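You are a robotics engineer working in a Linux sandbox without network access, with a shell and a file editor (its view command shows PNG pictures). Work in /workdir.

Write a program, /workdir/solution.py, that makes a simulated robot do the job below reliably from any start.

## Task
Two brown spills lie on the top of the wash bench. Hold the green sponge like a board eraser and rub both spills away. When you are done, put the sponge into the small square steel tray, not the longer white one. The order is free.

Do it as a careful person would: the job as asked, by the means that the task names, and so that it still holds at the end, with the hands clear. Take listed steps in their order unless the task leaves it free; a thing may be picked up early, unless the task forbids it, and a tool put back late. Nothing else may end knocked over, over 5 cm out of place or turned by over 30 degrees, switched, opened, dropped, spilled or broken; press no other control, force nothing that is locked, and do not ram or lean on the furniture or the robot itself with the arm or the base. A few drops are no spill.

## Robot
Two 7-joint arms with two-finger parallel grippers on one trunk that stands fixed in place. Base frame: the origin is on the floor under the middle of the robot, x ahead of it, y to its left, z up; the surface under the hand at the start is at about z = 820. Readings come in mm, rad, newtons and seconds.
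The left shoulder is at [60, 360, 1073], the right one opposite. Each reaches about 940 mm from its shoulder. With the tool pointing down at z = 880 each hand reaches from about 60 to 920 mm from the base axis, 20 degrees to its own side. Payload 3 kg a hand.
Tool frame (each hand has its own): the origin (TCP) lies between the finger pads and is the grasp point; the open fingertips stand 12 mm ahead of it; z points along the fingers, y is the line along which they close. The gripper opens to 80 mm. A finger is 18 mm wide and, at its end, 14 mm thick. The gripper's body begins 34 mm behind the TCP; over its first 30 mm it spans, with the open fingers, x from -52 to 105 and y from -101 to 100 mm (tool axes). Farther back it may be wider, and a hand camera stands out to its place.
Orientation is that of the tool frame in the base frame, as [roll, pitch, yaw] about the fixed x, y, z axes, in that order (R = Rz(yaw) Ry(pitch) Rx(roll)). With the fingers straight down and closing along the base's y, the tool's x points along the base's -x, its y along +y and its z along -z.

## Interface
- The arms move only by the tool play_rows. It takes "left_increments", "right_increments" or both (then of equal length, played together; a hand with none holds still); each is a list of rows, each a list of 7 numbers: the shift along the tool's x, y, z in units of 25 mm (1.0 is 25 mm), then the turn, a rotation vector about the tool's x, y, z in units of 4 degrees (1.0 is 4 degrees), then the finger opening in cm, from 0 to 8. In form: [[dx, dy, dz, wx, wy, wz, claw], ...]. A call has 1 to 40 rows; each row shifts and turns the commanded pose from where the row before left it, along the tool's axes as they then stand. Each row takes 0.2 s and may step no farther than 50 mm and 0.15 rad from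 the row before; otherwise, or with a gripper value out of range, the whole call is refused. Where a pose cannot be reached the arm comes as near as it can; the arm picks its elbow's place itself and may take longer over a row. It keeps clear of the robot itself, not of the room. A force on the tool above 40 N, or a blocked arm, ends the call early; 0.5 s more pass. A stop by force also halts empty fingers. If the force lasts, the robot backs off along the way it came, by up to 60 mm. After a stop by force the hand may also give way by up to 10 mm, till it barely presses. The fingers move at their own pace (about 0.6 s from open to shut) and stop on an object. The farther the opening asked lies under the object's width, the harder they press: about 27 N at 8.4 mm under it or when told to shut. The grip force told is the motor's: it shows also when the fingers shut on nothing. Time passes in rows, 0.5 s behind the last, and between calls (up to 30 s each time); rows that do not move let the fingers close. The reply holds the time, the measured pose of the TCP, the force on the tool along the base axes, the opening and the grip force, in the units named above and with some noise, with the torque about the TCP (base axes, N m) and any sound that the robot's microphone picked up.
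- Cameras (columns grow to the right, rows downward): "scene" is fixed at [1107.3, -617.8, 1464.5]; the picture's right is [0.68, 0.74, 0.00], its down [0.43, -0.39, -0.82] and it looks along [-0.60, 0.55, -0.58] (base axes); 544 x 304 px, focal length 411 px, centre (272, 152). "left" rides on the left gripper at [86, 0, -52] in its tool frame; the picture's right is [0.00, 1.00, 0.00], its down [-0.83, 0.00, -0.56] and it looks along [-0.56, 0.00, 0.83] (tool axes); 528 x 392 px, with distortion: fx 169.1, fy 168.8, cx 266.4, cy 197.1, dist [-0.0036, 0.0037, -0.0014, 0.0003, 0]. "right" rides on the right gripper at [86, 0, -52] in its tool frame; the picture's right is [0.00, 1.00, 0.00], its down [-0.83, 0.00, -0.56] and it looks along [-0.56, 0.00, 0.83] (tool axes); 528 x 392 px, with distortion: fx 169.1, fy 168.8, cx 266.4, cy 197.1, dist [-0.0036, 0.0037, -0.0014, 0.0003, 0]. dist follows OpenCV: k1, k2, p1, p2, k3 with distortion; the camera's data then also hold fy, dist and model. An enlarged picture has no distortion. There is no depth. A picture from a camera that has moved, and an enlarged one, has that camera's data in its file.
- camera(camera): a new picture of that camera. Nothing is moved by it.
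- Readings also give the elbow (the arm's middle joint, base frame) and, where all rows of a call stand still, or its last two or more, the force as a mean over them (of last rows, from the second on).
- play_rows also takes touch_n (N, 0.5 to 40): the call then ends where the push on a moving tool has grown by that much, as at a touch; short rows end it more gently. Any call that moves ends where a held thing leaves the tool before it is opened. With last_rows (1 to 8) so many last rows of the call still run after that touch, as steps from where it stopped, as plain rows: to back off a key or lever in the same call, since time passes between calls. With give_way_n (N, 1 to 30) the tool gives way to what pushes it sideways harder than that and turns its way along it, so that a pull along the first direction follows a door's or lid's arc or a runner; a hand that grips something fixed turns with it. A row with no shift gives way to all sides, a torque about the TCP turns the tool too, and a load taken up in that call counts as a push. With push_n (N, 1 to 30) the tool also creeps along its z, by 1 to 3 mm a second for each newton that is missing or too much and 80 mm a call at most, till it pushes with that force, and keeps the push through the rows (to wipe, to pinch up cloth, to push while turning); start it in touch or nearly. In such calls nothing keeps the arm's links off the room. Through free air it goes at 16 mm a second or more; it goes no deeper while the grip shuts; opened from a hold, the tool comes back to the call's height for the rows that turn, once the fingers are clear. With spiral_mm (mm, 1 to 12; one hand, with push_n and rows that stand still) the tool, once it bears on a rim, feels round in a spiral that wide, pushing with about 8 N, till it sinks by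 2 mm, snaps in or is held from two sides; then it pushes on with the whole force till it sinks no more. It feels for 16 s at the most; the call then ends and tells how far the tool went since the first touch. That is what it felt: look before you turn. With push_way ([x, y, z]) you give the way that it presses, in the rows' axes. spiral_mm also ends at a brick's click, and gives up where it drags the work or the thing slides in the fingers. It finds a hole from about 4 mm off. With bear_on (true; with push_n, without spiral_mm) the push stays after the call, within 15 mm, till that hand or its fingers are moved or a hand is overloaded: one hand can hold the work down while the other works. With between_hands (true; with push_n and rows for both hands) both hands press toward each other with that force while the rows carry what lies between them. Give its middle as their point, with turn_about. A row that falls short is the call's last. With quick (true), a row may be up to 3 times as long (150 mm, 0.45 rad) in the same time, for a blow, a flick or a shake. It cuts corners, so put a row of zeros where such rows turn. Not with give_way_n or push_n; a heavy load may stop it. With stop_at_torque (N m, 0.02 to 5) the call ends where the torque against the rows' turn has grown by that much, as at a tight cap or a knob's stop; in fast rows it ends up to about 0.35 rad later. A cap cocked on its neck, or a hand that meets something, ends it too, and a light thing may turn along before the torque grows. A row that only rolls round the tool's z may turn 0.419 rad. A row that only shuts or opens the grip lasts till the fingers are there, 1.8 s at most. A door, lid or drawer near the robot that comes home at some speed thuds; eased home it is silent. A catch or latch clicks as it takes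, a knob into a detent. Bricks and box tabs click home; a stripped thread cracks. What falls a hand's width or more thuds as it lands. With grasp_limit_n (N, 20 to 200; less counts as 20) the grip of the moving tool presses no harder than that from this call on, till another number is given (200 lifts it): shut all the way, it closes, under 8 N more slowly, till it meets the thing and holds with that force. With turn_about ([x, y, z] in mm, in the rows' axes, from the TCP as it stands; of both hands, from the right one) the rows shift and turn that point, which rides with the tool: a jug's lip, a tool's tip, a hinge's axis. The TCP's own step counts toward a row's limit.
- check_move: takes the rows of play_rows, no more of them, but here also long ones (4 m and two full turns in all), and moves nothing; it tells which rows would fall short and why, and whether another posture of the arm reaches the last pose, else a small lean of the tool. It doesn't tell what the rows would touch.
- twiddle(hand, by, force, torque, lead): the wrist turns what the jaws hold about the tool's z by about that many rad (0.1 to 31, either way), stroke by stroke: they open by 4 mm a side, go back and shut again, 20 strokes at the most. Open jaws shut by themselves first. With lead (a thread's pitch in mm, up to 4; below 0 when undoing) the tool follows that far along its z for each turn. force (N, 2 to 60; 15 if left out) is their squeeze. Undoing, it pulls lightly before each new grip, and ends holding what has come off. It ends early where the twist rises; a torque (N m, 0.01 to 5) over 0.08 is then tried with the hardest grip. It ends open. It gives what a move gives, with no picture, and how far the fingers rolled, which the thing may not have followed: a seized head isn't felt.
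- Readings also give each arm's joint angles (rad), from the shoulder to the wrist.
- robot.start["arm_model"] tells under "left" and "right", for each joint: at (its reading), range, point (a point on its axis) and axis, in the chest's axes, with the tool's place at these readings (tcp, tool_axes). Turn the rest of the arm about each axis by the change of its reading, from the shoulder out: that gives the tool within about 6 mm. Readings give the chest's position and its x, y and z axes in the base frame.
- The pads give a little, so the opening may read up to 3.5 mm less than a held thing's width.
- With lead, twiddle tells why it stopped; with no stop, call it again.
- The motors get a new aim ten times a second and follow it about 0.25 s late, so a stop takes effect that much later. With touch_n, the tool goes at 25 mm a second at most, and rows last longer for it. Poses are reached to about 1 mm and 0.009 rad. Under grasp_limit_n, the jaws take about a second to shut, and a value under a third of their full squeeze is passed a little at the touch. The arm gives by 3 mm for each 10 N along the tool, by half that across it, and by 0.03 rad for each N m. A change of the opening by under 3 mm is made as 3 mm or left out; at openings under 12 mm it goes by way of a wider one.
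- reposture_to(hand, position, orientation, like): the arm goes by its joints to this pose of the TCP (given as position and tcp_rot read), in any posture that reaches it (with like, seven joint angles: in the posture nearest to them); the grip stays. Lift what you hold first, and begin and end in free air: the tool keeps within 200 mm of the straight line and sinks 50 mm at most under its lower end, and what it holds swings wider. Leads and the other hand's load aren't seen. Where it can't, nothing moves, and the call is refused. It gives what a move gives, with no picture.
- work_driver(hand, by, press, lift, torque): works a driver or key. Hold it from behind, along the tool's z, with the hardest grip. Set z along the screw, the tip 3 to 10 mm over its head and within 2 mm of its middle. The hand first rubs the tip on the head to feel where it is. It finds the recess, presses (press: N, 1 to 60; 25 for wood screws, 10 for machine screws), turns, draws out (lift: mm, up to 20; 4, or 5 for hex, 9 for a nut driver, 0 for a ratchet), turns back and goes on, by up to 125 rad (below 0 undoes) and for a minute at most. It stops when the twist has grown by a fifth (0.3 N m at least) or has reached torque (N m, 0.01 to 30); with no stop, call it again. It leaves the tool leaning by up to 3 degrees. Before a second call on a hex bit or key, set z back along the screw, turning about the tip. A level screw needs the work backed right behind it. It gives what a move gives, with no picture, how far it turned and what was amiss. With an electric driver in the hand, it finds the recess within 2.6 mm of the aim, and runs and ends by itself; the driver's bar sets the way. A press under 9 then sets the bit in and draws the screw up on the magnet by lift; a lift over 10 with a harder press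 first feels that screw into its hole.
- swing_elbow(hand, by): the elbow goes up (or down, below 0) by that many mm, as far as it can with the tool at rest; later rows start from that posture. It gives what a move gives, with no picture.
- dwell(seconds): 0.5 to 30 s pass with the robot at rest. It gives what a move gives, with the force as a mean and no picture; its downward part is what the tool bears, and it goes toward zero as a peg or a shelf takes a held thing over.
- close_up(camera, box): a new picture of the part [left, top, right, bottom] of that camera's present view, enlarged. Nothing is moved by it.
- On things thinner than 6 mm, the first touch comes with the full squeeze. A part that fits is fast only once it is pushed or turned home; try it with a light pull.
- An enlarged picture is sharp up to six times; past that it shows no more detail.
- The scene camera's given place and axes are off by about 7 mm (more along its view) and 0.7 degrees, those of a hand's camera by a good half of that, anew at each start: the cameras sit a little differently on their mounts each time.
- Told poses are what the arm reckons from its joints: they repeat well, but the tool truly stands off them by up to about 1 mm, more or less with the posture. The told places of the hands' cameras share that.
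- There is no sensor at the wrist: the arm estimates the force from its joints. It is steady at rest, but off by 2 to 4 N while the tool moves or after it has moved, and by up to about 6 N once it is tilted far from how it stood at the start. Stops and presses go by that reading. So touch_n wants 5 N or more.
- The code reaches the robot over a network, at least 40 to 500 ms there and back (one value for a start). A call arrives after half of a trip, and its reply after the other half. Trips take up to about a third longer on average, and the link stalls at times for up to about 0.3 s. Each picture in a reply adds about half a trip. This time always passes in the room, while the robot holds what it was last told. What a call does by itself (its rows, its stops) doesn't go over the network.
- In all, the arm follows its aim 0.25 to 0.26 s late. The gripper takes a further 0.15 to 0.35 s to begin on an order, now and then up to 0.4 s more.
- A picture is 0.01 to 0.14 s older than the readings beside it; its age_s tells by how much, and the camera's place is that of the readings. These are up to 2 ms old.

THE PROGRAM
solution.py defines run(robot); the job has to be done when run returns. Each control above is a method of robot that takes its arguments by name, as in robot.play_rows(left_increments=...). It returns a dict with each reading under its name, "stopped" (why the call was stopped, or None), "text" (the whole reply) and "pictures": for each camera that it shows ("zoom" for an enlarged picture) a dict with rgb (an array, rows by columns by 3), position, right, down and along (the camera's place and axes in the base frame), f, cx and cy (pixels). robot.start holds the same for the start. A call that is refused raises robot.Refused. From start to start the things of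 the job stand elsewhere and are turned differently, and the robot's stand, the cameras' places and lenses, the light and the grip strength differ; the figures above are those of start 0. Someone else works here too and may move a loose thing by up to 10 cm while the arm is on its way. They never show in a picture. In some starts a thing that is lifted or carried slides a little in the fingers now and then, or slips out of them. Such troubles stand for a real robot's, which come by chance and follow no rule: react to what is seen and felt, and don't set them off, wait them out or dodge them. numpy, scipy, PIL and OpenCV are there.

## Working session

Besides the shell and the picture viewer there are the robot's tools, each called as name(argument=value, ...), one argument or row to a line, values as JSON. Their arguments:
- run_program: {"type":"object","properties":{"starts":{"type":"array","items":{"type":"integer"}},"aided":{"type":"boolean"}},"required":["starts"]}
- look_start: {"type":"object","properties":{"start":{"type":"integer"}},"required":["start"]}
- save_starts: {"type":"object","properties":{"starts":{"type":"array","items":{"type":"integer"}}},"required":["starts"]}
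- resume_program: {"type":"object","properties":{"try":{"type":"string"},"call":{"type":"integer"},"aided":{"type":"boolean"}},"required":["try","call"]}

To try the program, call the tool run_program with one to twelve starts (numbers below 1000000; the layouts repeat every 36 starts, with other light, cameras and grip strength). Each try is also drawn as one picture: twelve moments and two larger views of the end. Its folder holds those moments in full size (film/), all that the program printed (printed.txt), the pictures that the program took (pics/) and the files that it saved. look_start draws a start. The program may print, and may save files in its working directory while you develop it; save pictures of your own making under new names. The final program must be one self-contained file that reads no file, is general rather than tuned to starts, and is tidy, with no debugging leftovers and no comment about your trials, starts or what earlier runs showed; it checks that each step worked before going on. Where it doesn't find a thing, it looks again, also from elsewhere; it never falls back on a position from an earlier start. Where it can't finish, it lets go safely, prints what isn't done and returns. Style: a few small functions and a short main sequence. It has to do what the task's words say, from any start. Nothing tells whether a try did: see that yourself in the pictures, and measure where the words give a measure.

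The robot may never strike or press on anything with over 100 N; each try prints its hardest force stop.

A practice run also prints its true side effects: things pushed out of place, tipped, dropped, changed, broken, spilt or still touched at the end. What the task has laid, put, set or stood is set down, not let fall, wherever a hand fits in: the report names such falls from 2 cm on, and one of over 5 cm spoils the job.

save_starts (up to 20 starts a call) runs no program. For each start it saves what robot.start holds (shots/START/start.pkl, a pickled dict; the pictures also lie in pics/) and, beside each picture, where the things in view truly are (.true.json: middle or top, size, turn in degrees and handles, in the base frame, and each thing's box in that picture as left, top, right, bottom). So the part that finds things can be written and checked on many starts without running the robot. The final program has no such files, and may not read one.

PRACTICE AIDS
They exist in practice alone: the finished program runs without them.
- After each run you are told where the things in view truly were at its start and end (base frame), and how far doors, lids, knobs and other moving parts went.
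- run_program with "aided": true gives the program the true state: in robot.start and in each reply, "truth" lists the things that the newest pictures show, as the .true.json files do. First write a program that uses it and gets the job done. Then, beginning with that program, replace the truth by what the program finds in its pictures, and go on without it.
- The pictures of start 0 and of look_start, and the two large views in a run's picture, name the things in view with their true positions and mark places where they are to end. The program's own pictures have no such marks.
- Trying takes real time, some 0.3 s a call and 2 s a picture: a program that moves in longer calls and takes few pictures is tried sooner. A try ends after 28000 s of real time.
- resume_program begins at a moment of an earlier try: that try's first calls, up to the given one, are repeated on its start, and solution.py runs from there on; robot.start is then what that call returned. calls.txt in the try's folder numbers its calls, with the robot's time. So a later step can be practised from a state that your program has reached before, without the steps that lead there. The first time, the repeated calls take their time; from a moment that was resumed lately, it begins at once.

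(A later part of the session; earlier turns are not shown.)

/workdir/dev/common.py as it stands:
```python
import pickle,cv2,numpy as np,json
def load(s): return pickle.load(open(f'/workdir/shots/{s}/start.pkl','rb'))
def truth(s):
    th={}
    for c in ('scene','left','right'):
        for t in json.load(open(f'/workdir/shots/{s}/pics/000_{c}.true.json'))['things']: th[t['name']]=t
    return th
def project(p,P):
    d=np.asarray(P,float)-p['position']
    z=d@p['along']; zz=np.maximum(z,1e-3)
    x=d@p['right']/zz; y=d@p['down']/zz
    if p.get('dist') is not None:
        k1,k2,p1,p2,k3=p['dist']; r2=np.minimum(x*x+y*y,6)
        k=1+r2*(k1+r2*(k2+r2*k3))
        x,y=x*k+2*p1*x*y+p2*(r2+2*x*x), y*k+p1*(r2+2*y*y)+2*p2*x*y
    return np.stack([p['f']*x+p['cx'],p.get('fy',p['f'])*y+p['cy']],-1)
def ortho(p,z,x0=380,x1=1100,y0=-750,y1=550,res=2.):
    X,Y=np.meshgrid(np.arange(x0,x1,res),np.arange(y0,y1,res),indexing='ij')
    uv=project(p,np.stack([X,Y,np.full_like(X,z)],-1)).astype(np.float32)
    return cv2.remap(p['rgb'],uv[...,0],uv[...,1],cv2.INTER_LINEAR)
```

run_program(
  starts=[36,37,38,39,40,41,42,43,44,45,46,47],
  aided=true,
)

```text
start 36: the program ran to its end; ended at 11 s after 9 calls; force stops 0; side effects: none; picture: runs/005_start36/film.png
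truly, at the start (base frame, mm): sponge middle [740.0, -126.0, 836.0]; drip tray middle [706.0, -364.0, 845.0], turned 100.0 degrees
truly, at the end (base frame, mm): sponge middle [740.0, -126.0, 836.0]; drip tray middle [706.0, -364.0, 845.0], turned 100.0 degrees; smeared pump casing middle [939.0, -190.0, 904.0], turned 0.0 degrees; measuring jug middle [1059.0, -370.0, 892.0], turned -90.0 degrees; ultrasonic bath lid middle [739.0, 600.0, 1003.0], turned to -0.0 degrees (shut 0.0, open 100.0); ultrasonic bath start button middle [633.0, 520.0, 850.0], slid to -0.0 (shut 0.0, open 5.0)
truly, parts that move: ultrasonic bath lid turns from 0 (shut) to 100 (open) degrees: -0 at the start, -0 to -0 on the way, -0 at the end; ultrasonic bath start button slides from 0 (shut) to 5 (open) mm: -0 at the start, -0 to -0 on the way, -0 at the end
   aim [ 590  230 1180]
 left t 1.3 [589.7, 230.4, 1180.7] [3.141, -0.002, 3.141] F [0.5, -2.2, 1.0] T [0.11, 0.06, 0.04] w 80.0 0.0 stop None []
   aim [ 590 -300 1180]
 right t 2.6 [589.7, -300.1, 1180.3] [3.141, -0.002, -3.142] F [-0.4, -1.2, 0.7] T [0.22, 0.0, 0.07] w 80.0 0.2 stop None []
   aim [ 450  400 1180]
 left t 5.7 [449.5, 399.1, 1178.1] [-3.14, 0.002, 3.141] F [2.0, 0.0, 0.0] T [0.11, 0.05, -0.01] w 80.0 0.0 stop None []
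   aim [ 740. -126. 1030.]
 right t 8.0 [740.1, -124.9, 1029.5] [-3.14, -0.002, -3.142] F [-0.3, -1.8, 0.3] T [0.29, -0.02, 0.07] w 80.0 0.1 stop None []
   aim [ 706. -364. 1050.]
 right t 10.6 [705.4, -364.4, 1050.1] [3.138, 0.002, -3.14] F [0.4, 0.2, 0.3] T [0.05, -0.01, 0.05] w 80.0 0.0 stop None []

start 37: the program ran to its end; ended at 11 s after 9 calls; force stops 0; side effects: none; picture: runs/005_start37/film.png
truly, at the start (base frame, mm): sponge middle [742.0, 71.0, 836.0]; drip tray middle [508.0, -365.0, 845.0], turned 32.0 degrees; ultrasonic bath start button middle [633.0, 520.0, 850.0], slid to -0.0 (shut 0.0, open 5.0); ultrasonic bath lid middle [739.0, 600.0, 1003.0], turned to -0.0 degrees (shut 0.0, open 100.0); smeared pump casing middle [840.0, -190.0, 904.0], turned 0.0 degrees
truly, at the end (base frame, mm): sponge middle [742.0, 71.0, 836.0]; drip tray middle [508.0, -365.0, 845.0], turned 32.0 degrees; ultrasonic bath lid middle [739.0, 600.0, 1003.0], turned to -0.0 degrees (shut 0.0, open 100.0); ultrasonic bath start button middle [633.0, 520.0, 850.0], slid to -0.0 (shut 0.0, open 5.0); smeared pump casing middle [840.0, -190.0, 904.0], turned 0.0 degrees
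truly, parts that move: ultrasonic bath start button slides from 0 (shut) to 5 (open) mm: -0 at the start, -0 to -0 on the way, -0 at the end; ultrasonic bath lid turns from 0 (shut) to 100 (open) degrees: -0 at the start, -0 to -0 on the way, -0 at the end
   aim [ 590  230 1180]
 left t 1.0 [590.3, 229.9, 1179.6] [3.141, 0.0, -3.141] F [0.2, -1.0, -1.3] T [0.0, 0.09, -0.09] w 79.9 0.0 stop None []
   aim [ 590 -300 1180]
 right t 2.5 [591.0, -300.2, 1180.2] [3.14, -0.002, 3.141] F [0.6, -0.6, 0.6] T [0.08, -0.07, 0.1] w 79.9 0.0 stop None []
   aim [ 450  400 1180]
 left t 4.8 [450.0, 399.9, 1179.5] [-3.14, 0.002, -3.141] F [0.3, -0.7, -0.1] T [-0.1, 0.24, -0.02] w 79.9 0.0 stop None []
   aim [ 685.6   35.3 1030. ]
 right t 7.5 [684.8, 35.4, 1029.1] [-3.14, 0.0, 3.141] F [1.5, -0.3, 0.6] T [0.02, 0.15, -0.06] w 79.9 0.1 stop None []
   aim [ 508. -365. 1050.]
 right t 10.8 [507.6, -365.6, 1049.8] [3.138, 0.0, 3.141] F [0.8, -1.1, -1.2] T [0.12, 0.12, 0.24] w 79.9 0.0 stop None []

start 38: the program ran to its end; ended at 12 s after 9 calls; force stops 0; side effects: none; picture: runs/005_start38/film.png
truly, at the start (base frame, mm): sponge middle [590.0, 28.0, 836.0]; drip tray middle [604.0, -369.0, 845.0], turned -71.0 degrees
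truly, at the end (base frame, mm): sponge middle [590.0, 28.0, 836.0]; drip tray middle [604.0, -369.0, 845.0], turned -71.0 degrees; smeared pump casing middle [883.0, -140.0, 904.0], turned 0.0 degrees; measuring jug middle [1003.0, -320.0, 892.0], turned -90.0 degrees
   aim [ 590  230 1180]
 left t 1.6 [590.2, 230.0, 1179.9] [-3.141, 0.0, 3.14] F [-0.7, 0.5, 0.5] T [-0.09, -0.13, -0.07] w 80.0 0.1 stop None []
   aim [ 590 -300 1180]
 right t 3.2 [589.3, -300.5, 1180.0] [3.14, -0.002, -3.14] F [-0.9, -2.0, -0.6] T [0.1, -0.16, -0.02] w 80.0 0.0 stop None []
   aim [ 450  400 1180]
 left t 5.5 [448.4, 399.9, 1179.8] [-3.14, 0.003, 3.14] F [0.4, 0.2, 1.1] T [0.15, -0.12, 0.03] w 80.0 0.1 stop None []
   aim [ 590.   28. 1030.]
 right t 8.4 [591.6, 28.5, 1029.4] [-3.14, 0.0, -3.141] F [-0.2, -0.7, -1.3] T [0.01, -0.05, -0.01] w 80.0 0.1 stop None []
   aim [ 604. -369. 1050.]
 right t 11.6 [601.8, -369.2, 1050.2] [3.138, 0.0, -3.14] F [-2.0, -1.5, 0.5] T [0.11, -0.03, -0.15] w 80.0 0.1 stop None []

start 39: the program ran to its end; ended at 13 s after 9 calls; force stops 0; side effects: none; picture: runs/005_start39/film.png
truly, at the start (base frame, mm): sponge middle [568.0, 33.0, 836.0]; drip tray middle [536.0, -430.0, 845.0], turned 111.0 degrees; smeared pump casing middle [800.0, -287.0, 904.0], turned 0.0 degrees; ultrasonic bath start button middle [683.0, 470.0, 850.0], slid to -0.0 (shut 0.0, open 5.0)
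truly, at the end (base frame, mm): sponge middle [568.0, 33.0, 836.0]; drip tray middle [536.0, -430.0, 845.0], turned 111.0 degrees; smeared pump casing middle [800.0, -287.0, 904.0], turned 0.0 degrees; ultrasonic bath start button middle [683.0, 470.0, 850.0], slid to -0.0 (shut 0.0, open 5.0); ultrasonic bath lid middle [789.0, 550.0, 1003.0], turned to -0.0 degrees (shut 0.0, open 100.0); measuring jug middle [920.0, -467.0, 892.0], turned -90.0 degrees
truly, parts that move: ultrasonic bath start button slides from 0 (shut) to 5 (open) mm: -0 at the start, -0 to -0 on the way, -0 at the end; ultrasonic bath lid turns from 0 (shut) to 100 (open) degrees: -0 at the start, -0 to -0 on the way, -0 at the end
   aim [ 590  230 1180]
 left t 1.5 [590.3, 230.5, 1180.0] [3.141, -0.004, 3.138] F [0.6, -1.4, 1.3] T [0.2, -0.03, -0.07] w 80.0 0.1 stop None []
   aim [ 590 -300 1180]
 right t 2.9 [590.1, -300.3, 1179.9] [-3.142, 0.0, 3.141] F [0.2, -0.7, -0.5] T [0.12, 0.04, 0.02] w 80.0 0.0 stop None []
   aim [ 450  400 1180]
 left t 5.8 [448.6, 398.5, 1179.5] [-3.14, -0.002, 3.138] F [-0.6, -0.5, 0.0] T [0.3, -0.07, 0.12] w 80.0 0.1 stop None []
   aim [ 568.   33. 1030.]
 right t 8.7 [567.1, 33.2, 1030.1] [-3.14, 0.0, 3.141] F [0.1, -2.4, -0.5] T [0.35, 0.03, -0.03] w 80.0 0.2 stop None []
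   aim [ 536. -430. 1050.]
 right t 12.5 [537.2, -430.0, 1050.0] [3.14, 0.0, -3.14] F [0.6, 1.0, -0.1] T [-0.08, 0.3, -0.09] w 80.0 0.1 stop None []

start 40: the program ran to its end; ended at 9 s after 9 calls; force stops 0; side effects: none; picture: runs/005_start40/film.png
truly, at the start (base frame, mm): sponge middle [592.0, -203.0, 836.0]; drip tray middle [706.0, -435.0, 845.0], turned -43.0 degrees; smeared pump casing middle [839.0, -190.0, 904.0], turned 0.0 degrees
truly, at the end (base frame, mm): sponge middle [592.0, -203.0, 836.0]; drip tray middle [706.0, -435.0, 845.0], turned -43.0 degrees; measuring jug middle [959.0, -370.0, 892.0], turned -90.0 degrees; smeared pump casing middle [839.0, -190.0, 904.0], turned 0.0 degrees; ultrasonic bath start button middle [683.0, 520.0, 850.0], slid to -0.0 (shut 0.0, open 5.0); ultrasonic bath lid middle [789.0, 600.0, 1003.0], turned to -0.0 degrees (shut 0.0, open 100.0)
truly, parts that move: ultrasonic bath start button slides from 0 (shut) to 5 (open) mm: -0 at the start, -0 to -0 on the way, -0 at the end; ultrasonic bath lid turns from 0 (shut) to 100 (open) degrees: -0 at the start, -0 to -0 on the way, -0 at the end
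   aim [ 590  230 1180]
 left t 1.6 [589.7, 229.7, 1179.9] [-3.14, 0.0, -3.142] F [-1.0, -1.3, -0.1] T [0.02, -0.19, 0.1] w 80.0 0.0 stop None []
   aim [ 590 -300 1180]
 right t 2.8 [590.0, -300.6, 1180.5] [-3.142, -0.003, -3.142] F [-0.1, 0.1, -0.6] T [-0.02, 0.09, -0.2] w 80.0 0.0 stop None []
   aim [ 450  400 1180]
 left t 4.9 [450.0, 400.1, 1180.8] [-3.14, 0.002, -3.14] F [-1.1, -0.1, 0.7] T [-0.12, -0.29, 0.04] w 80.0 0.1 stop None []
   aim [ 592. -203. 1030.]
 right t 6.7 [592.4, -202.1, 1029.4] [-3.141, 0.005, 3.141] F [-0.1, -0.6, 0.5] T [0.11, 0.0, 0.13] w 80.0 0.0 stop None []
   aim [ 706. -435. 1050.]
 right t 9.1 [706.7, -434.9, 1050.8] [3.14, -0.005, -3.141] F [0.7, 0.3, 0.1] T [-0.03, 0.03, -0.05] w 80.0 0.1 stop None []

start 41: the program ran to its end; ended at 11 s after 9 calls; force stops 0; side effects: none; picture: runs/005_start41/film.png
truly, at the start (base frame, mm): sponge middle [704.0, -58.0, 836.0]; drip tray middle [556.0, -382.0, 845.0], turned 62.0 degrees; smeared pump casing middle [800.0, -322.0, 904.0], turned 0.0 degrees
truly, at the end (base frame, mm): sponge middle [704.0, -58.0, 836.0]; drip tray middle [556.0, -382.0, 845.0], turned 62.0 degrees; smeared pump casing middle [800.0, -322.0, 904.0], turned 0.0 degrees; measuring jug middle [920.0, -502.0, 892.0], turned -90.0 degrees; ultrasonic bath start button middle [683.0, 520.0, 850.0], slid to -0.0 (shut 0.0, open 5.0); ultrasonic bath lid middle [789.0, 600.0, 1003.0], turned to -0.0 degrees (shut 0.0, open 100.0)
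truly, parts that move: ultrasonic bath start button slides from 0 (shut) to 5 (open) mm: -0 at the start, -0 to -0 on the way, -0 at the end; ultrasonic bath lid turns from 0 (shut) to 100 (open) degrees: -0 at the start, -0 to -0 on the way, -0 at the end
   aim [ 590  230 1180]
 left t 1.2 [590.1, 230.3, 1181.3] [3.141, -0.002, -3.141] F [-2.2, -2.3, -0.3] T [0.37, -0.22, -0.01] w 79.9 0.0 stop None []
   aim [ 590 -300 1180]
 right t 2.8 [590.5, -300.3, 1180.4] [-3.142, 0.0, -3.141] F [-2.1, 0.0, -1.6] T [-0.1, -0.32, -0.1] w 79.9 0.1 stop None []
   aim [ 450  400 1180]
 left t 5.1 [449.8, 400.3, 1178.3] [-3.14, 0.002, 3.14] F [0.8, -1.3, 0.2] T [0.24, -0.01, 0.04] w 79.9 0.0 stop None []
   aim [ 704.  -58. 1030.]
 right t 7.5 [703.3, -57.5, 1029.4] [-3.14, 0.0, -3.141] F [-1.0, -1.9, 0.4] T [0.26, -0.37, 0.06] w 79.9 0.1 stop None []
   aim [ 556. -382. 1050.]
 right t 10.4 [555.3, -382.6, 1049.2] [3.14, 0.002, -3.141] F [0.1, 0.0, -0.1] T [0.03, -0.09, 0.1] w 79.9 0.0 stop None []

start 42: the program ran to its end; ended at 11 s after 9 calls; force stops 0; side effects: none; picture: runs/005_start42/film.png
truly, at the start (base frame, mm): sponge middle [555.0, -65.0, 836.0]; drip tray middle [509.0, -288.0, 845.0], turned -112.0 degrees; smeared pump casing middle [750.0, -238.0, 904.0], turned 0.0 degrees; measuring jug middle [870.0, -418.0, 892.0], turned -90.0 degrees
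truly, at the end (base frame, mm): sponge middle [555.0, -65.0, 836.0]; drip tray middle [509.0, -288.0, 845.0], turned -112.0 degrees; smeared pump casing middle [750.0, -238.0, 904.0], turned 0.0 degrees; measuring jug middle [870.0, -418.0, 892.0], turned -90.0 degrees; ultrasonic bath start button middle [633.0, 570.0, 850.0], slid to -0.0 (shut 0.0, open 5.0); ultrasonic bath lid middle [739.0, 650.0, 1003.0], turned to -0.0 degrees (shut 0.0, open 100.0)
truly, parts that move: ultrasonic bath start button slides from 0 (shut) to 5 (open) mm: -0 at the start, -0 to -0 on the way, -0 at the end; ultrasonic bath lid turns from 0 (shut) to 100 (open) degrees: -0 at the start, -0 to -0 on the way, -0 at the end
   aim [ 590  230 1180]
 left t 0.8 [589.6, 230.1, 1179.8] [-3.142, 0.002, -3.142] F [0.4, 0.2, 1.0] T [0.12, 0.14, 0.2] w 80.0 0.0 stop None []
   aim [ 590 -300 1180]
 right t 2.3 [590.3, -300.2, 1179.6] [3.14, 0.0, -3.141] F [0.9, 2.6, -0.3] T [-0.27, -0.02, 0.01] w 80.0 0.0 stop None []
   aim [ 450  400 1180]
 left t 4.8 [449.1, 400.4, 1180.2] [-3.14, 0.002, -3.142] F [0.0, -1.6, 0.8] T [0.24, -0.08, 0.2] w 80.0 0.0 stop None []
   aim [ 555.  -65. 1030.]
 right t 8.1 [555.1, -66.1, 1030.1] [-3.141, 0.0, -3.141] F [1.5, 0.7, 0.9] T [-0.03, 0.08, -0.01] w 80.0 0.1 stop None []
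   aim [ 509. -288. 1050.]
 right t 11.2 [509.4, -287.1, 1050.0] [-3.141, 0.0, -3.141] F [0.4, 1.3, -1.4] T [-0.17, 0.04, 0.07] w 80.0 0.1 stop None []

start 43: the program crashed; ended at 0 s after 1 calls; force stops 0; side effects: none; picture: runs/005_start43/film.png
truly, at the start (base frame, mm): sponge middle [530.0, -57.0, 836.0]; drip tray middle [545.0, -279.0, 845.0], turned -40.0 degrees; smeared pump casing middle [787.0, -140.0, 904.0], turned 0.0 degrees; measuring jug middle [907.0, -320.0, 892.0], turned -90.0 degrees
truly, at the end (base frame, mm): sponge middle [530.0, -57.0, 836.0]; drip tray middle [545.0, -279.0, 845.0], turned -40.0 degrees; smeared pump casing middle [787.0, -140.0, 904.0], turned 0.0 degrees; measuring jug middle [907.0, -320.0, 892.0], turned -90.0 degrees
   aim [ 590  230 1180]
Traceback (most recent call last):
  File "solution.py", line 49, in run
    L.go([590,230,1180],down(0)); R.go([590,-300,1180],down(0))
    ~~~~^^^^^^^^^^^^^^^^^^^^^^^^
  File "solution.py", line 31, in go
    return s.play(s.rows([(p,R)],step),tag,**kw)
           ~~~~~~^^^^^^^^^^^^^^^^^^^^^^^^^^^^^^^
  File "solution.py", line 24, in play
    r=s.robot.play_rows(**{s.side+'_increments':rows[i:i+40]},**kw); s.read(r)
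Refused: 8.01 is not a number from 0 to 8

start 44: the program ran to its end; ended at 12 s after 9 calls; force stops 0; side effects: none; picture: runs/005_start44/film.png
truly, at the start (base frame, mm): sponge middle [885.0, -119.0, 836.0]; drip tray middle [779.0, -424.0, 845.0], turned 14.0 degrees
truly, at the end (base frame, mm): sponge middle [885.0, -119.0, 836.0]; drip tray middle [779.0, -424.0, 845.0], turned 14.0 degrees; smeared pump casing middle [1032.0, -190.0, 904.0], turned 0.0 degrees; measuring jug middle [1152.0, -370.0, 892.0], turned -90.0 degrees
   aim [ 590  230 1180]
 left t 1.4 [589.9, 230.1, 1179.9] [3.141, -0.002, 3.141] F [0.6, -0.8, 1.0] T [-0.01, 0.17, -0.04] w 80.0 0.1 stop None []
   aim [ 590 -300 1180]
 right t 3.5 [589.2, -299.0, 1180.7] [3.14, 0.002, -3.14] F [1.0, -0.3, 0.1] T [0.08, 0.14, -0.12] w 80.0 0.0 stop None []
   aim [ 450  400 1180]
 left t 6.1 [448.6, 400.3, 1179.4] [-3.14, 0.002, 3.14] F [3.1, -0.6, 2.5] T [0.19, 0.22, 0.09] w 80.0 0.0 stop None []
   aim [ 770.3 -152.5 1030. ]
 right t 9.1 [769.7, -154.5, 1029.3] [-3.142, -0.002, -3.142] F [-0.2, 0.0, 1.1] T [0.15, 0.02, -0.06] w 80.0 0.1 stop None []
   aim [ 779. -424. 1050.]
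 right t 11.7 [779.5, -423.7, 1050.1] [3.14, -0.002, -3.14] F [0.0, 0.5, 0.9] T [0.0, 0.04, 0.0] w 80.0 0.1 stop None []

start 45: the program ran to its end; ended at 11 s after 9 calls; force stops 0; side effects: none; picture: runs/005_start45/film.png
truly, at the start (base frame, mm): sponge middle [645.0, -156.0, 836.0]; drip tray middle [633.0, -386.0, 845.0], turned 156.0 degrees; ultrasonic bath start button middle [683.0, 470.0, 850.0], slid to -0.0 (shut 0.0, open 5.0); ultrasonic bath lid middle [789.0, 550.0, 1003.0], turned to -0.0 degrees (shut 0.0, open 100.0)
truly, at the end (base frame, mm): sponge middle [645.0, -156.0, 836.0]; drip tray middle [633.0, -386.0, 845.0], turned 156.0 degrees; smeared pump casing middle [863.0, -240.0, 904.0], turned 0.0 degrees; measuring jug middle [983.0, -420.0, 892.0], turned -90.0 degrees; ultrasonic bath start button middle [683.0, 470.0, 850.0], slid to -0.0 (shut 0.0, open 5.0); ultrasonic bath lid middle [789.0, 550.0, 1003.0], turned to -0.0 degrees (shut 0.0, open 100.0)
truly, parts that move: ultrasonic bath start button slides from 0 (shut) to 5 (open) mm: -0 at the start, -0 to -0 on the way, -0 at the end; ultrasonic bath lid turns from 0 (shut) to 100 (open) degrees: -0 at the start, -0 to -0 on the way, -0 at the end
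   aim [ 590  230 1180]
 left t 1.1 [589.7, 229.8, 1179.9] [-3.14, 0.0, 3.141] F [-1.6, 0.8, -0.9] T [-0.1, -0.28, 0.14] w 80.0 0.1 stop None []
   aim [ 590 -300 1180]
 right t 2.9 [590.5, -300.7, 1180.2] [-3.141, -0.002, 3.142] F [1.3, -0.5, 3.1] T [0.01, 0.14, -0.16] w 80.0 0.2 stop None []
   aim [ 450  400 1180]
 left t 5.9 [449.3, 400.1, 1180.1] [-3.14, 0.002, 3.141] F [1.2, -0.5, -0.7] T [0.12, 0.12, 0.23] w 80.0 0.0 stop None []
   aim [ 645. -156. 1030.]
 right t 8.1 [644.9, -154.5, 1030.4] [-3.14, 0.0, 3.142] F [2.6, -0.7, 2.2] T [0.14, 0.2, -0.14] w 80.0 0.0 stop None []
   aim [ 633. -386. 1050.]
 right t 10.7 [632.4, -386.5, 1049.5] [3.14, 0.0, -3.14] F [1.7, -0.9, 1.7] T [0.2, 0.13, -0.17] w 80.0 0.1 stop None []

start 46: the program crashed; ended at 0 s after 1 calls; force stops 0; side effects: none; picture: runs/005_start46/film.png
truly, at the start (base frame, mm): sponge middle [587.0, -118.0, 836.0]; drip tray middle [552.0, -444.0, 845.0], turned 43.0 degrees
truly, at the end (base frame, mm): sponge middle [587.0, -118.0, 836.0]; drip tray middle [552.0, -444.0, 845.0], turned 43.0 degrees
   aim [ 590  230 1180]
Traceback (most recent call last):
  File "solution.py", line 49, in run
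    L.go([590,230,1180],down(0)); R.go([590,-300,1180],down(0))
    ~~~~^^^^^^^^^^^^^^^^^^^^^^^^
  File "solution.py", line 31, in go
    return s.play(s.rows([(p,R)],step),tag,**kw)
           ~~~~~~^^^^^^^^^^^^^^^^^^^^^^^^^^^^^^^
  File "solution.py", line 24, in play
    r=s.robot.play_rows(**{s.side+'_increments':rows[i:i+40]},**kw); s.read(r)
Refused: 8.01 is not a number from 0 to 8

start 47: the program ran to its end; ended at 12 s after 9 calls; force stops 0; side effects: none; picture: runs/005_start47/film.png
truly, at the start (base frame, mm): sponge middle [513.0, -175.0, 836.0]; drip tray middle [594.0, -536.0, 845.0], turned 1.0 degrees; smeared pump casing middle [800.0, -290.0, 904.0], turned 0.0 degrees
truly, at the end (base frame, mm): sponge middle [513.0, -175.0, 836.0]; drip tray middle [594.0, -536.0, 845.0], turned 1.0 degrees; smeared pump casing middle [800.0, -290.0, 904.0], turned 0.0 degrees; measuring jug middle [920.0, -471.0, 892.0], turned -90.0 degrees; ultrasonic bath start button middle [683.0, 470.0, 850.0], slid to -0.0 (shut 0.0, open 5.0); ultrasonic bath lid middle [789.0, 550.0, 1003.0], turned to -0.0 degrees (shut 0.0, open 100.0)
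truly, parts that move: ultrasonic bath lid turns from 0 (shut) to 100 (open) degrees: -0 at the start, -0 to -0 on the way, -0 at the end; ultrasonic bath start button slides from 0 (shut) to 5 (open) mm: -0 at the start, -0 to -0 on the way, -0 at the end
   aim [ 590  230 1180]
 left t 1.6 [589.9, 230.6, 1180.2] [-3.141, -0.002, 3.14] F [2.6, 0.6, -0.5] T [-0.02, 0.21, -0.27] w 80.0 0.0 stop None []
   aim [ 590 -300 1180]
 right t 3.2 [589.6, -299.7, 1180.2] [-3.138, -0.002, 3.14] F [0.5, -1.0, -1.6] T [0.05, -0.18, 0.06] w 80.0 0.0 stop None []
   aim [ 450  400 1180]
 left t 6.0 [449.9, 398.7, 1179.0] [-3.141, 0.0, 3.138] F [1.5, 0.0, 0.9] T [0.02, 0.28, -0.06] w 80.0 0.1 stop None []
   aim [ 513. -175. 1030.]
 right t 7.9 [512.9, -174.4, 1030.0] [3.138, 0.007, -3.136] F [-0.3, -2.2, -0.5] T [0.37, -0.18, 0.01] w 80.0 0.1 stop None []
   aim [ 594. -536. 1050.]
 right t 11.1 [593.2, -537.4, 1049.6] [3.138, -0.002, -3.142] F [-0.6, -2.0, -0.7] T [0.06, 0.01, 0.01] w 80.0 0.0 stop None []
```

```bash
cd /workdir; cat > dev/see.py <<'E'
import cv2
import numpy as np
from scipy import ndimage
from scipy.optimize import least_squares

BENCH = 820.0
SPONGE = (90.0, 60.0, 32.0)
TRAY = (160.0, 140.0, 50.0)
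AREA = (380.0, 1120.0, -760.0, 520.0)


def project(pic, points):
    d = np.asarray(points, float) - pic["position"]
    depth = np.maximum(d @ pic["along"], 1.0)
    x, y = d @ pic["right"] / depth, d @ pic["down"] / depth
    if pic.get("dist") is not None:
        k1, k2, p1, p2, k3 = pic["dist"]
        r2 = np.minimum(x * x + y * y, 6.0)
        k = 1 + r2 * (k1 + r2 * (k2 + r2 * k3))
        x, y = (x * k + 2 * p1 * x * y + p2 * (r2 + 2 * x * x),
                y * k + 2 * p2 * x * y + p1 * (r2 + 2 * y * y))
    return np.stack([pic["f"] * x + pic["cx"], pic.get("fy", pic["f"]) * y + pic["cy"]], -1)


def top_view(pic, z, area=AREA, cell=2.0):
    xy = np.stack(np.meshgrid(np.arange(area[0], area[1], cell), np.arange(area[2], area[3], cell), indexing="ij"), -1)
    uv = project(pic, np.dstack([xy, np.full(xy.shape[:2], z)])).astype(np.float32)
    rgb = cv2.remap(pic["rgb"].astype(np.float32), uv[..., 0], uv[..., 1], cv2.INTER_LINEAR, borderMode=cv2.BORDER_REPLICATE)
    h, w = pic["rgb"].shape[:2]
    seen = (uv >= 1).all(-1) & (uv[..., 0] < w - 2) & (uv[..., 1] < h - 2)
    return rgb, seen, xy


def axis(yaw):
    return np.array([np.cos(yaw), np.sin(yaw)])


def fit_block(outline, eye, z, size):
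    ways = axis(np.linspace(0, 2 * np.pi, 48, endpoint=False))
    extent = (outline @ ways).max(0)
    rounding = 7.0
    signs = np.array([[1, 1], [1, -1], [-1, 1], [-1, -1]])

    def misfit(pose):
        a = axis(pose[2])
        corners = pose[:2] + signs * (np.array(size[:2]) / 2 - rounding) @ np.array([a, [-a[1], a[0]]])
        reach = (corners @ ways).max(0) + rounding - eye[:2] @ ways
        scale = (eye[2] - z) / (eye[2] - BENCH - np.array([[2.0], [size[2] - 1]]))
        return (reach * scale).max(0) + eye[:2] @ ways - extent

    fits = [least_squares(misfit, [*outline.mean(0), yaw], x_scale=[1, 1, 0.02], loss="soft_l1")
            for yaw in np.arange(4) * np.pi / 4]
    best = min(fits, key=lambda fit: fit.cost)
    return best.x, np.sqrt(np.mean(best.fun ** 2))


def find_sponge(pic):
    z = BENCH + SPONGE[2] / 2
    rgb, seen, xy = top_view(pic, z, cell=1.5)
    r, g, b = np.moveaxis(cv2.GaussianBlur(rgb, (0, 0), 0.8), -1, 0)
    green = seen & (g - (r + b) / 2 > 0.24 * g + 3) & (g > 1.12 * b) & (g > 1.3 * r)
    labels, n = ndimage.label(ndimage.binary_opening(green, iterations=2))
    found = []
    for k in range(1, n + 1):
        blob = labels == k
        if not 1500 < blob.sum() * 1.5 ** 2 < 40000:
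            continue
        outline = xy[blob & ~ndimage.binary_erosion(blob)]
        for size in (SPONGE, (SPONGE[0], SPONGE[2], SPONGE[1])):
            pose, error = fit_block(outline, pic["position"], z, size)
            found.append((error, pose, size))
    return sorted(found, key=lambda f: f[0])


def rim_evidence(pic, cell, area=AREA):
    rgb, seen, xy = top_view(pic, BENCH + TRAY[2], area, cell)
    light = np.log(rgb.mean(-1) + 20)
    return light, seen, xy


def find_tray(pic, area=AREA, cell=2.5):
    light, seen, xy = rim_evidence(pic, cell, area)
    light = cv2.GaussianBlur(light, (0, 0), 0.6)
    h, w = light.shape
    size = int(np.hypot(h, w))
    best = (-1, None)
    for deg in range(0, 90, 3):
        M = cv2.getRotationMatrix2D((w / 2, h / 2), deg, 1)
        M[:, 2] += (size - w) / 2, (size - h) / 2
        turned = cv2.warpAffine(light, M, (size, size), borderMode=cv2.BORDER_REPLICATE)
        valid = cv2.warpAffine(seen.astype(np.float32), M, (size, size))
        lines = []
        for ax in (0, 1):
            a, b = turned - np.roll(turned, 2, ax), turned - np.roll(turned, -2, ax)
            ridge = np.clip(np.minimum(a, b) / 0.08, -0.5, 1) + np.clip(np.maximum(a, b) / 0.3, 0, 1)
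            ridge = ndimage.uniform_filter1d(ridge * valid, int(110 / cell), 1 - ax)
            lines.append(ndimage.maximum_filter1d(ridge, 2, ax) if False else ridge)
        for flip, half in enumerate((TRAY[:2], TRAY[1::-1])):
            sides = []
            for ax in (0, 1):
                k = int(round((half[ax] / 2 - 1.5) / cell))
                wide = ndimage.maximum_filter1d(lines[ax], 3, ax) * 0.5 + lines[ax] * 0.5
                sides += [np.roll(wide, k, ax), np.roll(wide, -k, ax)]
            score = (np.mean(sides, 0) + np.min(sides, 0)) / 2
            i, j = np.unravel_index(score.argmax(), score.shape)
            if score[i, j] > best[0]:
                col, row = cv2.invertAffineTransform(M) @ [j, i, 1]
                best = (score[i, j], np.array([area[0] + row * cell, area[2] + col * cell, np.radians(-deg + 90 * flip)]))
    return best
E
cat > dev/data.py <<'E'
import glob
from common import *
def sp(t):
    c=np.array(t['corners'])[:,:2]; e=max([c[1]-c[0],c[2]-c[1]],key=np.linalg.norm)
    return np.array([*t['centre'][:2],np.arctan2(e[1],e[0])])
def tr(t): return np.array([*t['centre'][:2],np.radians(t['yaw'])])
def err(a,b):
    return np.round([a[0]-b[0],a[1]-b[1],(np.degrees(a[2]-b[2])+90)%180-90],1)
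def sets():
    for s in range(36):
        for c,p in load(s)['pictures'].items(): yield s,'start_'+c,p,truth(s)
    for f in sorted(glob.glob('/workdir/runs/005_*/views.pkl')):
        s=int(f.split('start')[1].split('/')[0])
        for c,p in pickle.load(open(f,'rb')).items(): yield s,c,p,truth(s%36)
E
cat > dev/t1.py <<'E'
import sys,time; sys.path.insert(0,'dev')
from data import *
import see
from collections import defaultdict
E=defaultdict(list);t0=time.time()
for s,k,p,th in sets():
    f=see.find_sponge(p)
    if not f: print('none',s,k); continue
    e=err(f[0][1],sp(th['sponge'])); E[k].append([*e,f[0][0]])
    if np.hypot(*e[:2])>(14 if 'scene' in k else 9) or abs(e[2])>6 or f[0][0]>2.5 or f[0][2]!=see.SPONGE: print(s,k,e,round(f[0][0],1),f[0][2],[round(x[0],1) for x in f[1:]])
for k,v in E.items(): v=np.array(v); print(k,len(v),'med',np.median(v,0).round(1),'p90',np.percentile(abs(v),90,axis=0).round(1))
print(time.time()-t0)
E
python3 dev/t1.py
cat > dev/t2.py <<'E'
import sys,time; sys.path.insert(0,'dev')
from data import *
import see
from collections import defaultdict
E=defaultdict(list);t0=time.time()
for s,k,p,th in sets():
    if k not in('start_right','right','tray'): continue
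    sc,f=see.find_tray(p,(380,1050,-760,-100))
    e=err(f,tr(th['drip tray'])); E[k].append([*e,sc])
    if np.hypot(*e[:2])>9 or abs(e[2])>4 or sc<1: print(s,k,e,round(sc,2))
for k,v in E.items(): v=np.array(v); print(k,len(v),'med',np.median(v,0).round(2),'p90',np.percentile(abs(v),90,axis=0).round(1),v[:,3].min())
print(time.time()-t0)
E
python3 dev/t2.py | head -30
```

```text
0 start_left [-2.8  1.  -3.4] 3.6 (90.0, 60.0, 32.0) [np.float64(9.5)]
2 start_right [-7.9  6.1  1.8] 1.8 (90.0, 60.0, 32.0) [np.float64(8.7)]
4 start_scene [22.4 -7.5  0.8] 1.2 (90.0, 60.0, 32.0) [np.float64(5.7)]
5 start_scene [20.9 -9.7  0.3] 0.6 (90.0, 60.0, 32.0) [np.float64(8.5)]
6 start_scene [ 6.5 16.2 -0.7] 1.3 (90.0, 60.0, 32.0) [np.float64(10.2)]
8 start_scene [ -5.1 -10.7  -1.1] 3.3 (90.0, 60.0, 32.0) [np.float64(8.6)]
8 start_right [9.7 0.8 4.9] 2.6 (90.0, 60.0, 32.0) [np.float64(8.9)]
10 start_right [-2.4 -0.7 -2.2] 2.8 (90.0, 60.0, 32.0) [np.float64(8.3)]
12 start_scene [10.4  5.  -1.8] 3.0 (90.0, 60.0, 32.0) [np.float64(3.5)]
13 start_scene [-6.6 16.  -1.2] 1.1 (90.0, 60.0, 32.0) [np.float64(5.8)]
14 start_scene [-14.6 -14.    0.9] 1.0 (90.0, 60.0, 32.0) [np.float64(3.7)]
14 start_left [ 4.6 10.8  1.7] 1.8 (90.0, 60.0, 32.0) [np.float64(7.7)]
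15 start_left [-1.8  8.9  0.1] 2.2 (90.0, 60.0, 32.0) [np.float64(8.9)]
16 start_scene [  0.3 -15.4   0.1] 1.9 (90.0, 60.0, 32.0) [np.float64(9.2)]
16 start_right [-5.8 -8.9  2.6] 3.3 (90.0, 60.0, 32.0) [np.float64(11.1)]
17 start_scene [ -1.7 -16.2   0.5] 1.0 (90.0, 60.0, 32.0) [np.float64(4.9), np.float64(26.1), np.float64(31.7)]
19 start_scene [ -3.  -26.4   1.8] 3.5 (90.0, 60.0, 32.0) [np.float64(10.6)]
20 start_scene [ 1.6 15.5  0.5] 1.0 (90.0, 60.0, 32.0) [np.float64(5.9), np.float64(30.9), np.float64(40.5)]
22 start_scene [12.9  1.4  2.6] 4.2 (90.0, 60.0, 32.0) [np.float64(7.2)]
22 start_left [1.2 9.  2.6] 4.3 (90.0, 60.0, 32.0) [np.float64(7.1)]
23 start_left [10.8 -1.4 -0.9] 0.5 (90.0, 60.0, 32.0) [np.float64(4.8)]
24 start_left [-4.2 11.  -1.6] 2.0 (90.0, 60.0, 32.0) [np.float64(4.8)]
26 start_scene [14.5  1.3  0.7] 1.3 (90.0, 60.0, 32.0) [np.float64(9.4)]
27 start_scene [-13.3  -6.1   0.9] 0.9 (90.0, 60.0, 32.0) [np.float64(7.7)]
28 start_right [-11.9  -8.4  -0.9] 2.0 (90.0, 32.0, 60.0) [np.float64(2.2)]
28 start_left [-7.9 -8.5 -0.8] 1.6 (90.0, 60.0, 32.0) [np.float64(5.4)]
29 start_right [ 0.9 -5.1 -5. ] 3.1 (90.0, 60.0, 32.0) [np.float64(9.0)]
29 start_left [-2.9 -4.6  1.3] 2.8 (90.0, 60.0, 32.0) [np.float64(7.9)]
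30 start_scene [-11.4   9.    0.5] 0.6 (90.0, 60.0, 32.0) [np.float64(9.9)]
30 start_right [ 6.3 -8.5  0.8] 3.0 (90.0, 60.0, 32.0) [np.float64(7.1)]
32 start_scene [  1.1 -15.   -0.5] 0.6 (90.0, 60.0, 32.0) [np.float64(3.1)]
32 start_right [-3.6  2.1 -1.9] 3.4 (90.0, 60.0, 32.0) [np.float64(12.3)]
33 start_left [ -3.6 -14.8  -0.3] 1.7 (90.0, 60.0, 32.0) [np.float64(8.5)]
34 start_scene [13.9 -3.8 -0.8] 2.5 (90.0, 60.0, 32.0) [np.float64(3.1)]
36 left [-3.1 16.5  3.4] 3.5 (90.0, 60.0, 32.0) [np.float64(6.4)]
37 right [ -1.  -10.9  -0.7] 1.3 (90.0, 60.0, 32.0) [np.float64(5.5)]
37 tray [ -7.2 -21.   -5.3] 10.3 (90.0, 60.0, 32.0) [np.float64(26.2)]
38 tray [  8.  -42.    0.5] 22.4 (90.0, 60.0, 32.0) [np.float64(34.0)]
none 39 tray
40 tray [ 2.6 -3.6  0.3] 2.9 (90.0, 60.0, 32.0) [np.float64(6.5)]
44 left [-4.1  4.3  1.7] 3.0 (90.0, 60.0, 32.0) [np.float64(9.3)]
45 left [-2.5 -9.9  0.3] 0.8 (90.0, 60.0, 32.0) [np.float64(3.4)]
47 tray [  0.4 -65.    6.7] 29.8 (90.0, 60.0, 32.0) [np.float64(38.4)]
start_scene 36 med [-0.5 -2.   0.2  1.1] p90 [14.2 15.8  1.7  2.8]
start_right 36 med [-0.9 -2.3  0.4  1.5] p90 [7.7 6.4 2.2 2.9]
start_left 36 med [-1.2 -0.6  0.   1. ] p90 [6.4 9.  1.6 2.3]
left 10 med [-2.8  2.2  0.1  1.1] p90 [ 6.5 10.6  2.3  3.1]
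right 10 med [-0.6 -2.2 -0.1  1. ] p90 [4.2 7.7 1.7 1.8]
sponge 10 med [ 0.  -0.9  0.3  0.9] p90 [4.3 6.4 1.9 1.2]
tray 9 med [ 0.4 -5.9  0.3  1.8] p90 [ 7.4 46.6  5.6 23.9]
11.706954717636108
5 start_right [-0.5  2.4  1. ] 0.99
8 start_right [ 9.9 -1.7  1. ] 1.06
11 start_right [ 6.  1. -1.] 0.94
12 start_right [-3.5  0.   1. ] 0.84
14 start_right [ 4.9 -4.5 -1. ] 0.96
15 start_right [-3.1 -3.6  1. ] 0.99
16 start_right [ 1.7 -9.7  0. ] 1.34
20 start_right [-5.3 12.7  2. ] 0.53
25 start_right [-5.1 10.  -1. ] 0.97
27 start_right [-0.6  1.7  0. ] 0.99
28 start_right [0.3 2.5 3. ] 0.9
30 start_right [ 8.8  2.3 -1. ] 1.05
34 start_right [-1.8 -0.8 -1. ] 0.96
35 start_right [-0.5  2.  -2. ] 0.9
36 right [ 0.9  1.1 -1. ] 0.97
37 right [ 2.4 -7.1  1. ] 0.99
40 right [-1.4  0.9  1. ] 0.99
40 tray [ 0.5 -0.8  1. ] 0.98
41 right [8.5 3.5 1. ] 1.24
47 right [ 3.5 -9.  -1. ] 1.51
start_right 36 med [0.4  0.4  0.   1.08] p90 [6.6 7.1 2.  1.3] 0.5327464938163757
right 10 med [0.85 1.   0.5  1.04] p90 [6.5 7.3 1.  1.5] 0.9695327281951904
tray 10 med [ 0.85 -0.15  0.    1.06] p90 [6.  6.6 1.1 1.2] 0.9825494289398193
12.195596933364868
```

```bash
cd /workdir; cat >> dev/see.py <<'E'


def tint(pic, z, area=AREA, cell=2.0):
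    """Top view as log colour relative to the bare bench."""
    rgb, seen, xy = top_view(pic, BENCH, cell=8.0)
    middle = seen & (np.abs(xy - [700, -50]) < [200, 400]).all(-1)
    bare = np.median(np.log(rgb[middle] + 8), 0)
    rgb, seen, xy = top_view(pic, z, area, cell)
    return np.log(cv2.GaussianBlur(rgb, (0, 0), 2 / cell) + 8) - bare, seen, xy


def bare_bench(pic):
    t, seen, xy = tint(pic, BENCH)
    light = t.mean(-1)
    slope = ndimage.gaussian_gradient_magnitude(light, 1.0)
    plain = seen & (slope < 0.025) & (np.abs(light) < 0.45) & (np.ptp(t, axis=-1) < 0.12)
    labels, n = ndimage.label(ndimage.binary_opening(plain, iterations=3))
    bench = labels == 1 + np.argmax(np.bincount(labels.ravel())[1:])
    return ndimage.binary_closing(bench, iterations=5), t, seen, xy


def find_spills(pic):
    bench, t, seen, xy = bare_bench(pic)
    brown = seen & (t[..., 0] - t[..., 2] > 0.17) & (t[..., 0] - t[..., 1] > 0.08) 
    labels, n = ndimage.label(ndimage.binary_fill_holes(ndimage.binary_closing(brown, iterations=2)))
    out = []
    for k in range(1, n + 1):
        blob = labels == k
        if not 600 < 4 * blob.sum() < 12000: continue
        d = ndimage.distance_transform_edt(~blob)
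        around = bench[(d > 6) & (d < 14) & seen].mean()
        out.append((xy[blob], around))
    return out


def find_casing(pics, cell=4.0):
    def disc(r0, r1):
        d = np.hypot(*np.mgrid[-30:31, -30:31]) * cell
        k = ((d >= r0) & (d < r1)).astype(np.float32)
        return k / k.sum()
    total = 0
    for pic in pics:
        for z, radius in ((825, 80), (870, 74), (915, 72)):
            t, seen, xy = tint(pic, z, (380, 1200, -760, 520), cell)
            dark = (np.clip(-t[..., 2] / 0.6, 0, 1) * (t[..., 1] - t[..., 0] < 0.3) * seen).astype(np.float32)
            total = total + cv2.filter2D(dark, -1, disc(0, radius) - disc(radius + 6, radius + 30)) / 3 / len(pics)
    i = np.unravel_index(total.argmax(), total.shape)
    return xy[i], total[i]
E
cat > dev/t3.py <<'E'
import sys,time; sys.path.insert(0,'dev')
from data import *
import see
CAS={0:(939,-190),8:(1032,-190)}
ims=[];E=[]
for s in range(36):
    P=load(s)['pictures']; th=truth(s)
    c,sc=see.find_casing([P['right'],P['left']])
    c1,sc1=see.find_casing([P['right']])
    t=th.get('smeared pump casing',{}).get('centre',CAS.get(s))
    sp_=[(tuple(int(v) for v in p.mean(0)),len(p)*4,round(float(a),2)) for p,a in see.find_spills(P['left']) if a>.2]
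    print(s,c,round(float(sc),2),None if t is None else (c-t[:2],c1-t[:2]),round(float(sc1),2),sp_)
    if s%3==0:
      for k in ('left','right'):
        b,t,seen,xy=see.bare_bench(P[k]); im=see.top_view(P[k],820)[0][:,:,::-1].copy(); im[b]=im[b]*.6+[0,90,0]
        ims.append(cv2.resize(im.astype(np.uint8),None,fx=.6,fy=.6,interpolation=cv2.INTER_AREA))
cv2.imwrite('dev/m.png',np.vstack([np.hstack(ims[i:i+4]) for i in range(0,24,4)]))
E
python3 dev/t3.py | sed 's/array//g'
```

```text
0 [380.  24.] 0.33 (([-559.,  214.]), ([-559.,  -86.])) 0.38 [((597, 245), 4204, 1.0), ((618, 69), 4224, 1.0)]
1 [ 776. -200.] 0.31 (([-64., -10.]), ([-76., -18.])) 0.4 [((595, 245), 4772, 1.0), ((615, 65), 4696, 0.8)]
2 [ 832. -144.] 0.32 (([-51.,  -4.]), ([ 313., -384.])) 0.41 [((692, 295), 4008, 1.0), ((714, 122), 4040, 1.0)]
3 [ 748. -280.] 0.33 (([-52.,   7.]), ([-72.,   3.])) 0.41 [((647, 197), 4140, 1.0), ((667, 20), 3864, 0.74)]
4 [ 800. -164.] 0.33 (([-39.,  26.]), ([-71., -14.])) 0.4 [((647, 247), 4276, 0.99), ((668, 71), 4304, 1.0)]
5 [ 784. -292.] 0.27 (([-16.,  30.]), ([-340.,   14.])) 0.39 [((644, 248), 4436, 1.0), ((665, 68), 4492, 0.98)]
6 [ 708. -252.] 0.33 (([-42., -14.]), ([-78., -14.])) 0.41 [((598, 296), 4424, 1.0), ((620, 117), 4424, 1.0)]
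7 [ 740. -144.] 0.35 (([-47.,  -4.]), ([-407.,   12.])) 0.45 [((599, 297), 4544, 1.0), ((621, 119), 4620, 1.0)]
8 [480.  64.] 0.29 (([-552.,  254.]), ([  16., -570.])) 0.38 [((698, 249), 4344, 1.0), ((719, 70), 4384, 1.0), ((981, -235), 2888, 0.25)]
9 [ 820. -248.] 0.34 (([-43.,  -8.]), ([-43., -12.])) 0.39 [((644, 199), 4208, 1.0), ((666, 22), 4260, 1.0)]
10 [ 820. -204.] 0.27 None 0.44 [((597, 242), 4740, 1.0), ((617, 64), 4704, 1.0)]
11 [ 748. -292.] 0.36 (([-52.,  -2.]), ([-56.,  -2.])) 0.43 [((644, 199), 3976, 1.0), ((664, 23), 3980, 1.0)]
12 [ 964. -180.] 0.29 None 0.33 [((699, 250), 4348, 1.0), ((718, 75), 4244, 1.0)]
13 [988. -72.] 0.27 (([138., 333.]), ([-74.,   1.])) 0.37 [((701, 203), 4660, 1.0), ((722, 25), 4568, 1.0)]
14 [ 760. -280.] 0.3 (([-40., -20.]), ([-328.,    8.])) 0.41 [((456, 245), 9764, 0.25), ((646, 297), 4032, 0.99), ((668, 124), 4116, 1.0)]
15 [380.  64.] 0.21 (([-504.,  204.]), ([ 312., -496.])) 0.36 [((594, 292), 4072, 1.0), ((614, 120), 4068, 1.0), ((1056, -164), 7136, 0.27)]
16 [ 940. -200.] 0.28 (([-46., -10.]), ([  70., -570.])) 0.34 [((699, 252), 4320, 1.0), ((721, 72), 4456, 0.74)]
17 [ 864. -204.] 0.22 None 0.39 [((643, 247), 4304, 1.0), ((663, 70), 4316, 1.0)]
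18 [ 760. -244.] 0.28 (([-40.,  -1.]), ([-80., -29.])) 0.36 [((645, 249), 4516, 1.0), ((665, 70), 4524, 1.0)]
19 [ 740. -304.] 0.34 (([-60.,   0.]), ([-68.,   8.])) 0.42 [((640, 302), 4304, 1.0), ((661, 123), 4428, 1.0)]
20 [ 768. -188.] 0.28 (([-59.,   2.]), ([ 161., -570.])) 0.42 [((597, 244), 4312, 1.0), ((617, 68), 3856, 0.91)]
21 [ 740. -300.] 0.32 (([-60.,  19.]), ([-64.,  11.])) 0.38 [((639, 248), 4192, 1.0), ((660, 71), 4248, 1.0)]
22 [ 860. -212.] 0.33 None 0.35 [((406, 188), 3348, 0.22), ((601, 248), 4096, 1.0), ((621, 74), 3980, 1.0)]
23 [1028.  -40.] 0.29 (([278., 319.]), ([-66.,   3.])) 0.39 [((608, 245), 4596, 1.0), ((629, 68), 4576, 1.0)]
24 [ 464. -260.] 0.31 None 0.4 [((697, 253), 4328, 1.0), ((716, 77), 4264, 1.0), ((855, -148), 6668, 0.24)]
25 [ 768. -248.] 0.31 None 0.41 [((603, 198), 4692, 1.0), ((624, 18), 4640, 1.0)]
26 [ 764. -368.] 0.36 (([-36.,  -9.]), ([-68., -13.])) 0.37 [((640, 199), 4032, 0.99), ((661, 22), 4132, 1.0)]
27 [ 944. -240.] 0.3 None 0.34 [((701, 199), 4548, 1.0), ((722, 19), 4552, 1.0)]
28 [ 688. -272.] 0.33 (([-62.,   3.]), ([-70.,   3.])) 0.4 [((589, 249), 4732, 1.0), ((611, 67), 4704, 1.0)]
29 [ 824. -208.] 0.28 None 0.41 [((596, 245), 4288, 1.0), ((617, 67), 4272, 1.0)]
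30 [ 660. -148.] 0.34 (([-46.,  -8.]), ([-50., -20.])) 0.45 [((595, 296), 4396, 1.0), ((614, 120), 3880, 0.89)]
31 [ 752. -280.] 0.28 (([-48.,   8.]), ([-76.,  -4.])) 0.32 [((451, 452), 2116, 0.22), ((646, 247), 4316, 1.0), ((666, 70), 4436, 1.0)]
32 [380.  48.] 0.33 None 0.36 [((593, 201), 4516, 1.0), ((614, 22), 4508, 1.0)]
33 [ 696. -256.] 0.31 (([-54.,  -4.]), ([-62.,  -4.])) 0.4 [((598, 248), 4676, 0.99), ((618, 64), 4656, 1.0)]
34 [ 928. -208.] 0.21 None 0.4 [((653, 248), 4552, 1.0), ((674, 69), 4520, 1.0)]
35 [ 744. -264.] 0.33 (([-56.,  -9.]), ([-80.,  -9.])) 0.4 [((648, 244), 4324, 1.0), ((667, 69), 4244, 1.0)]
```

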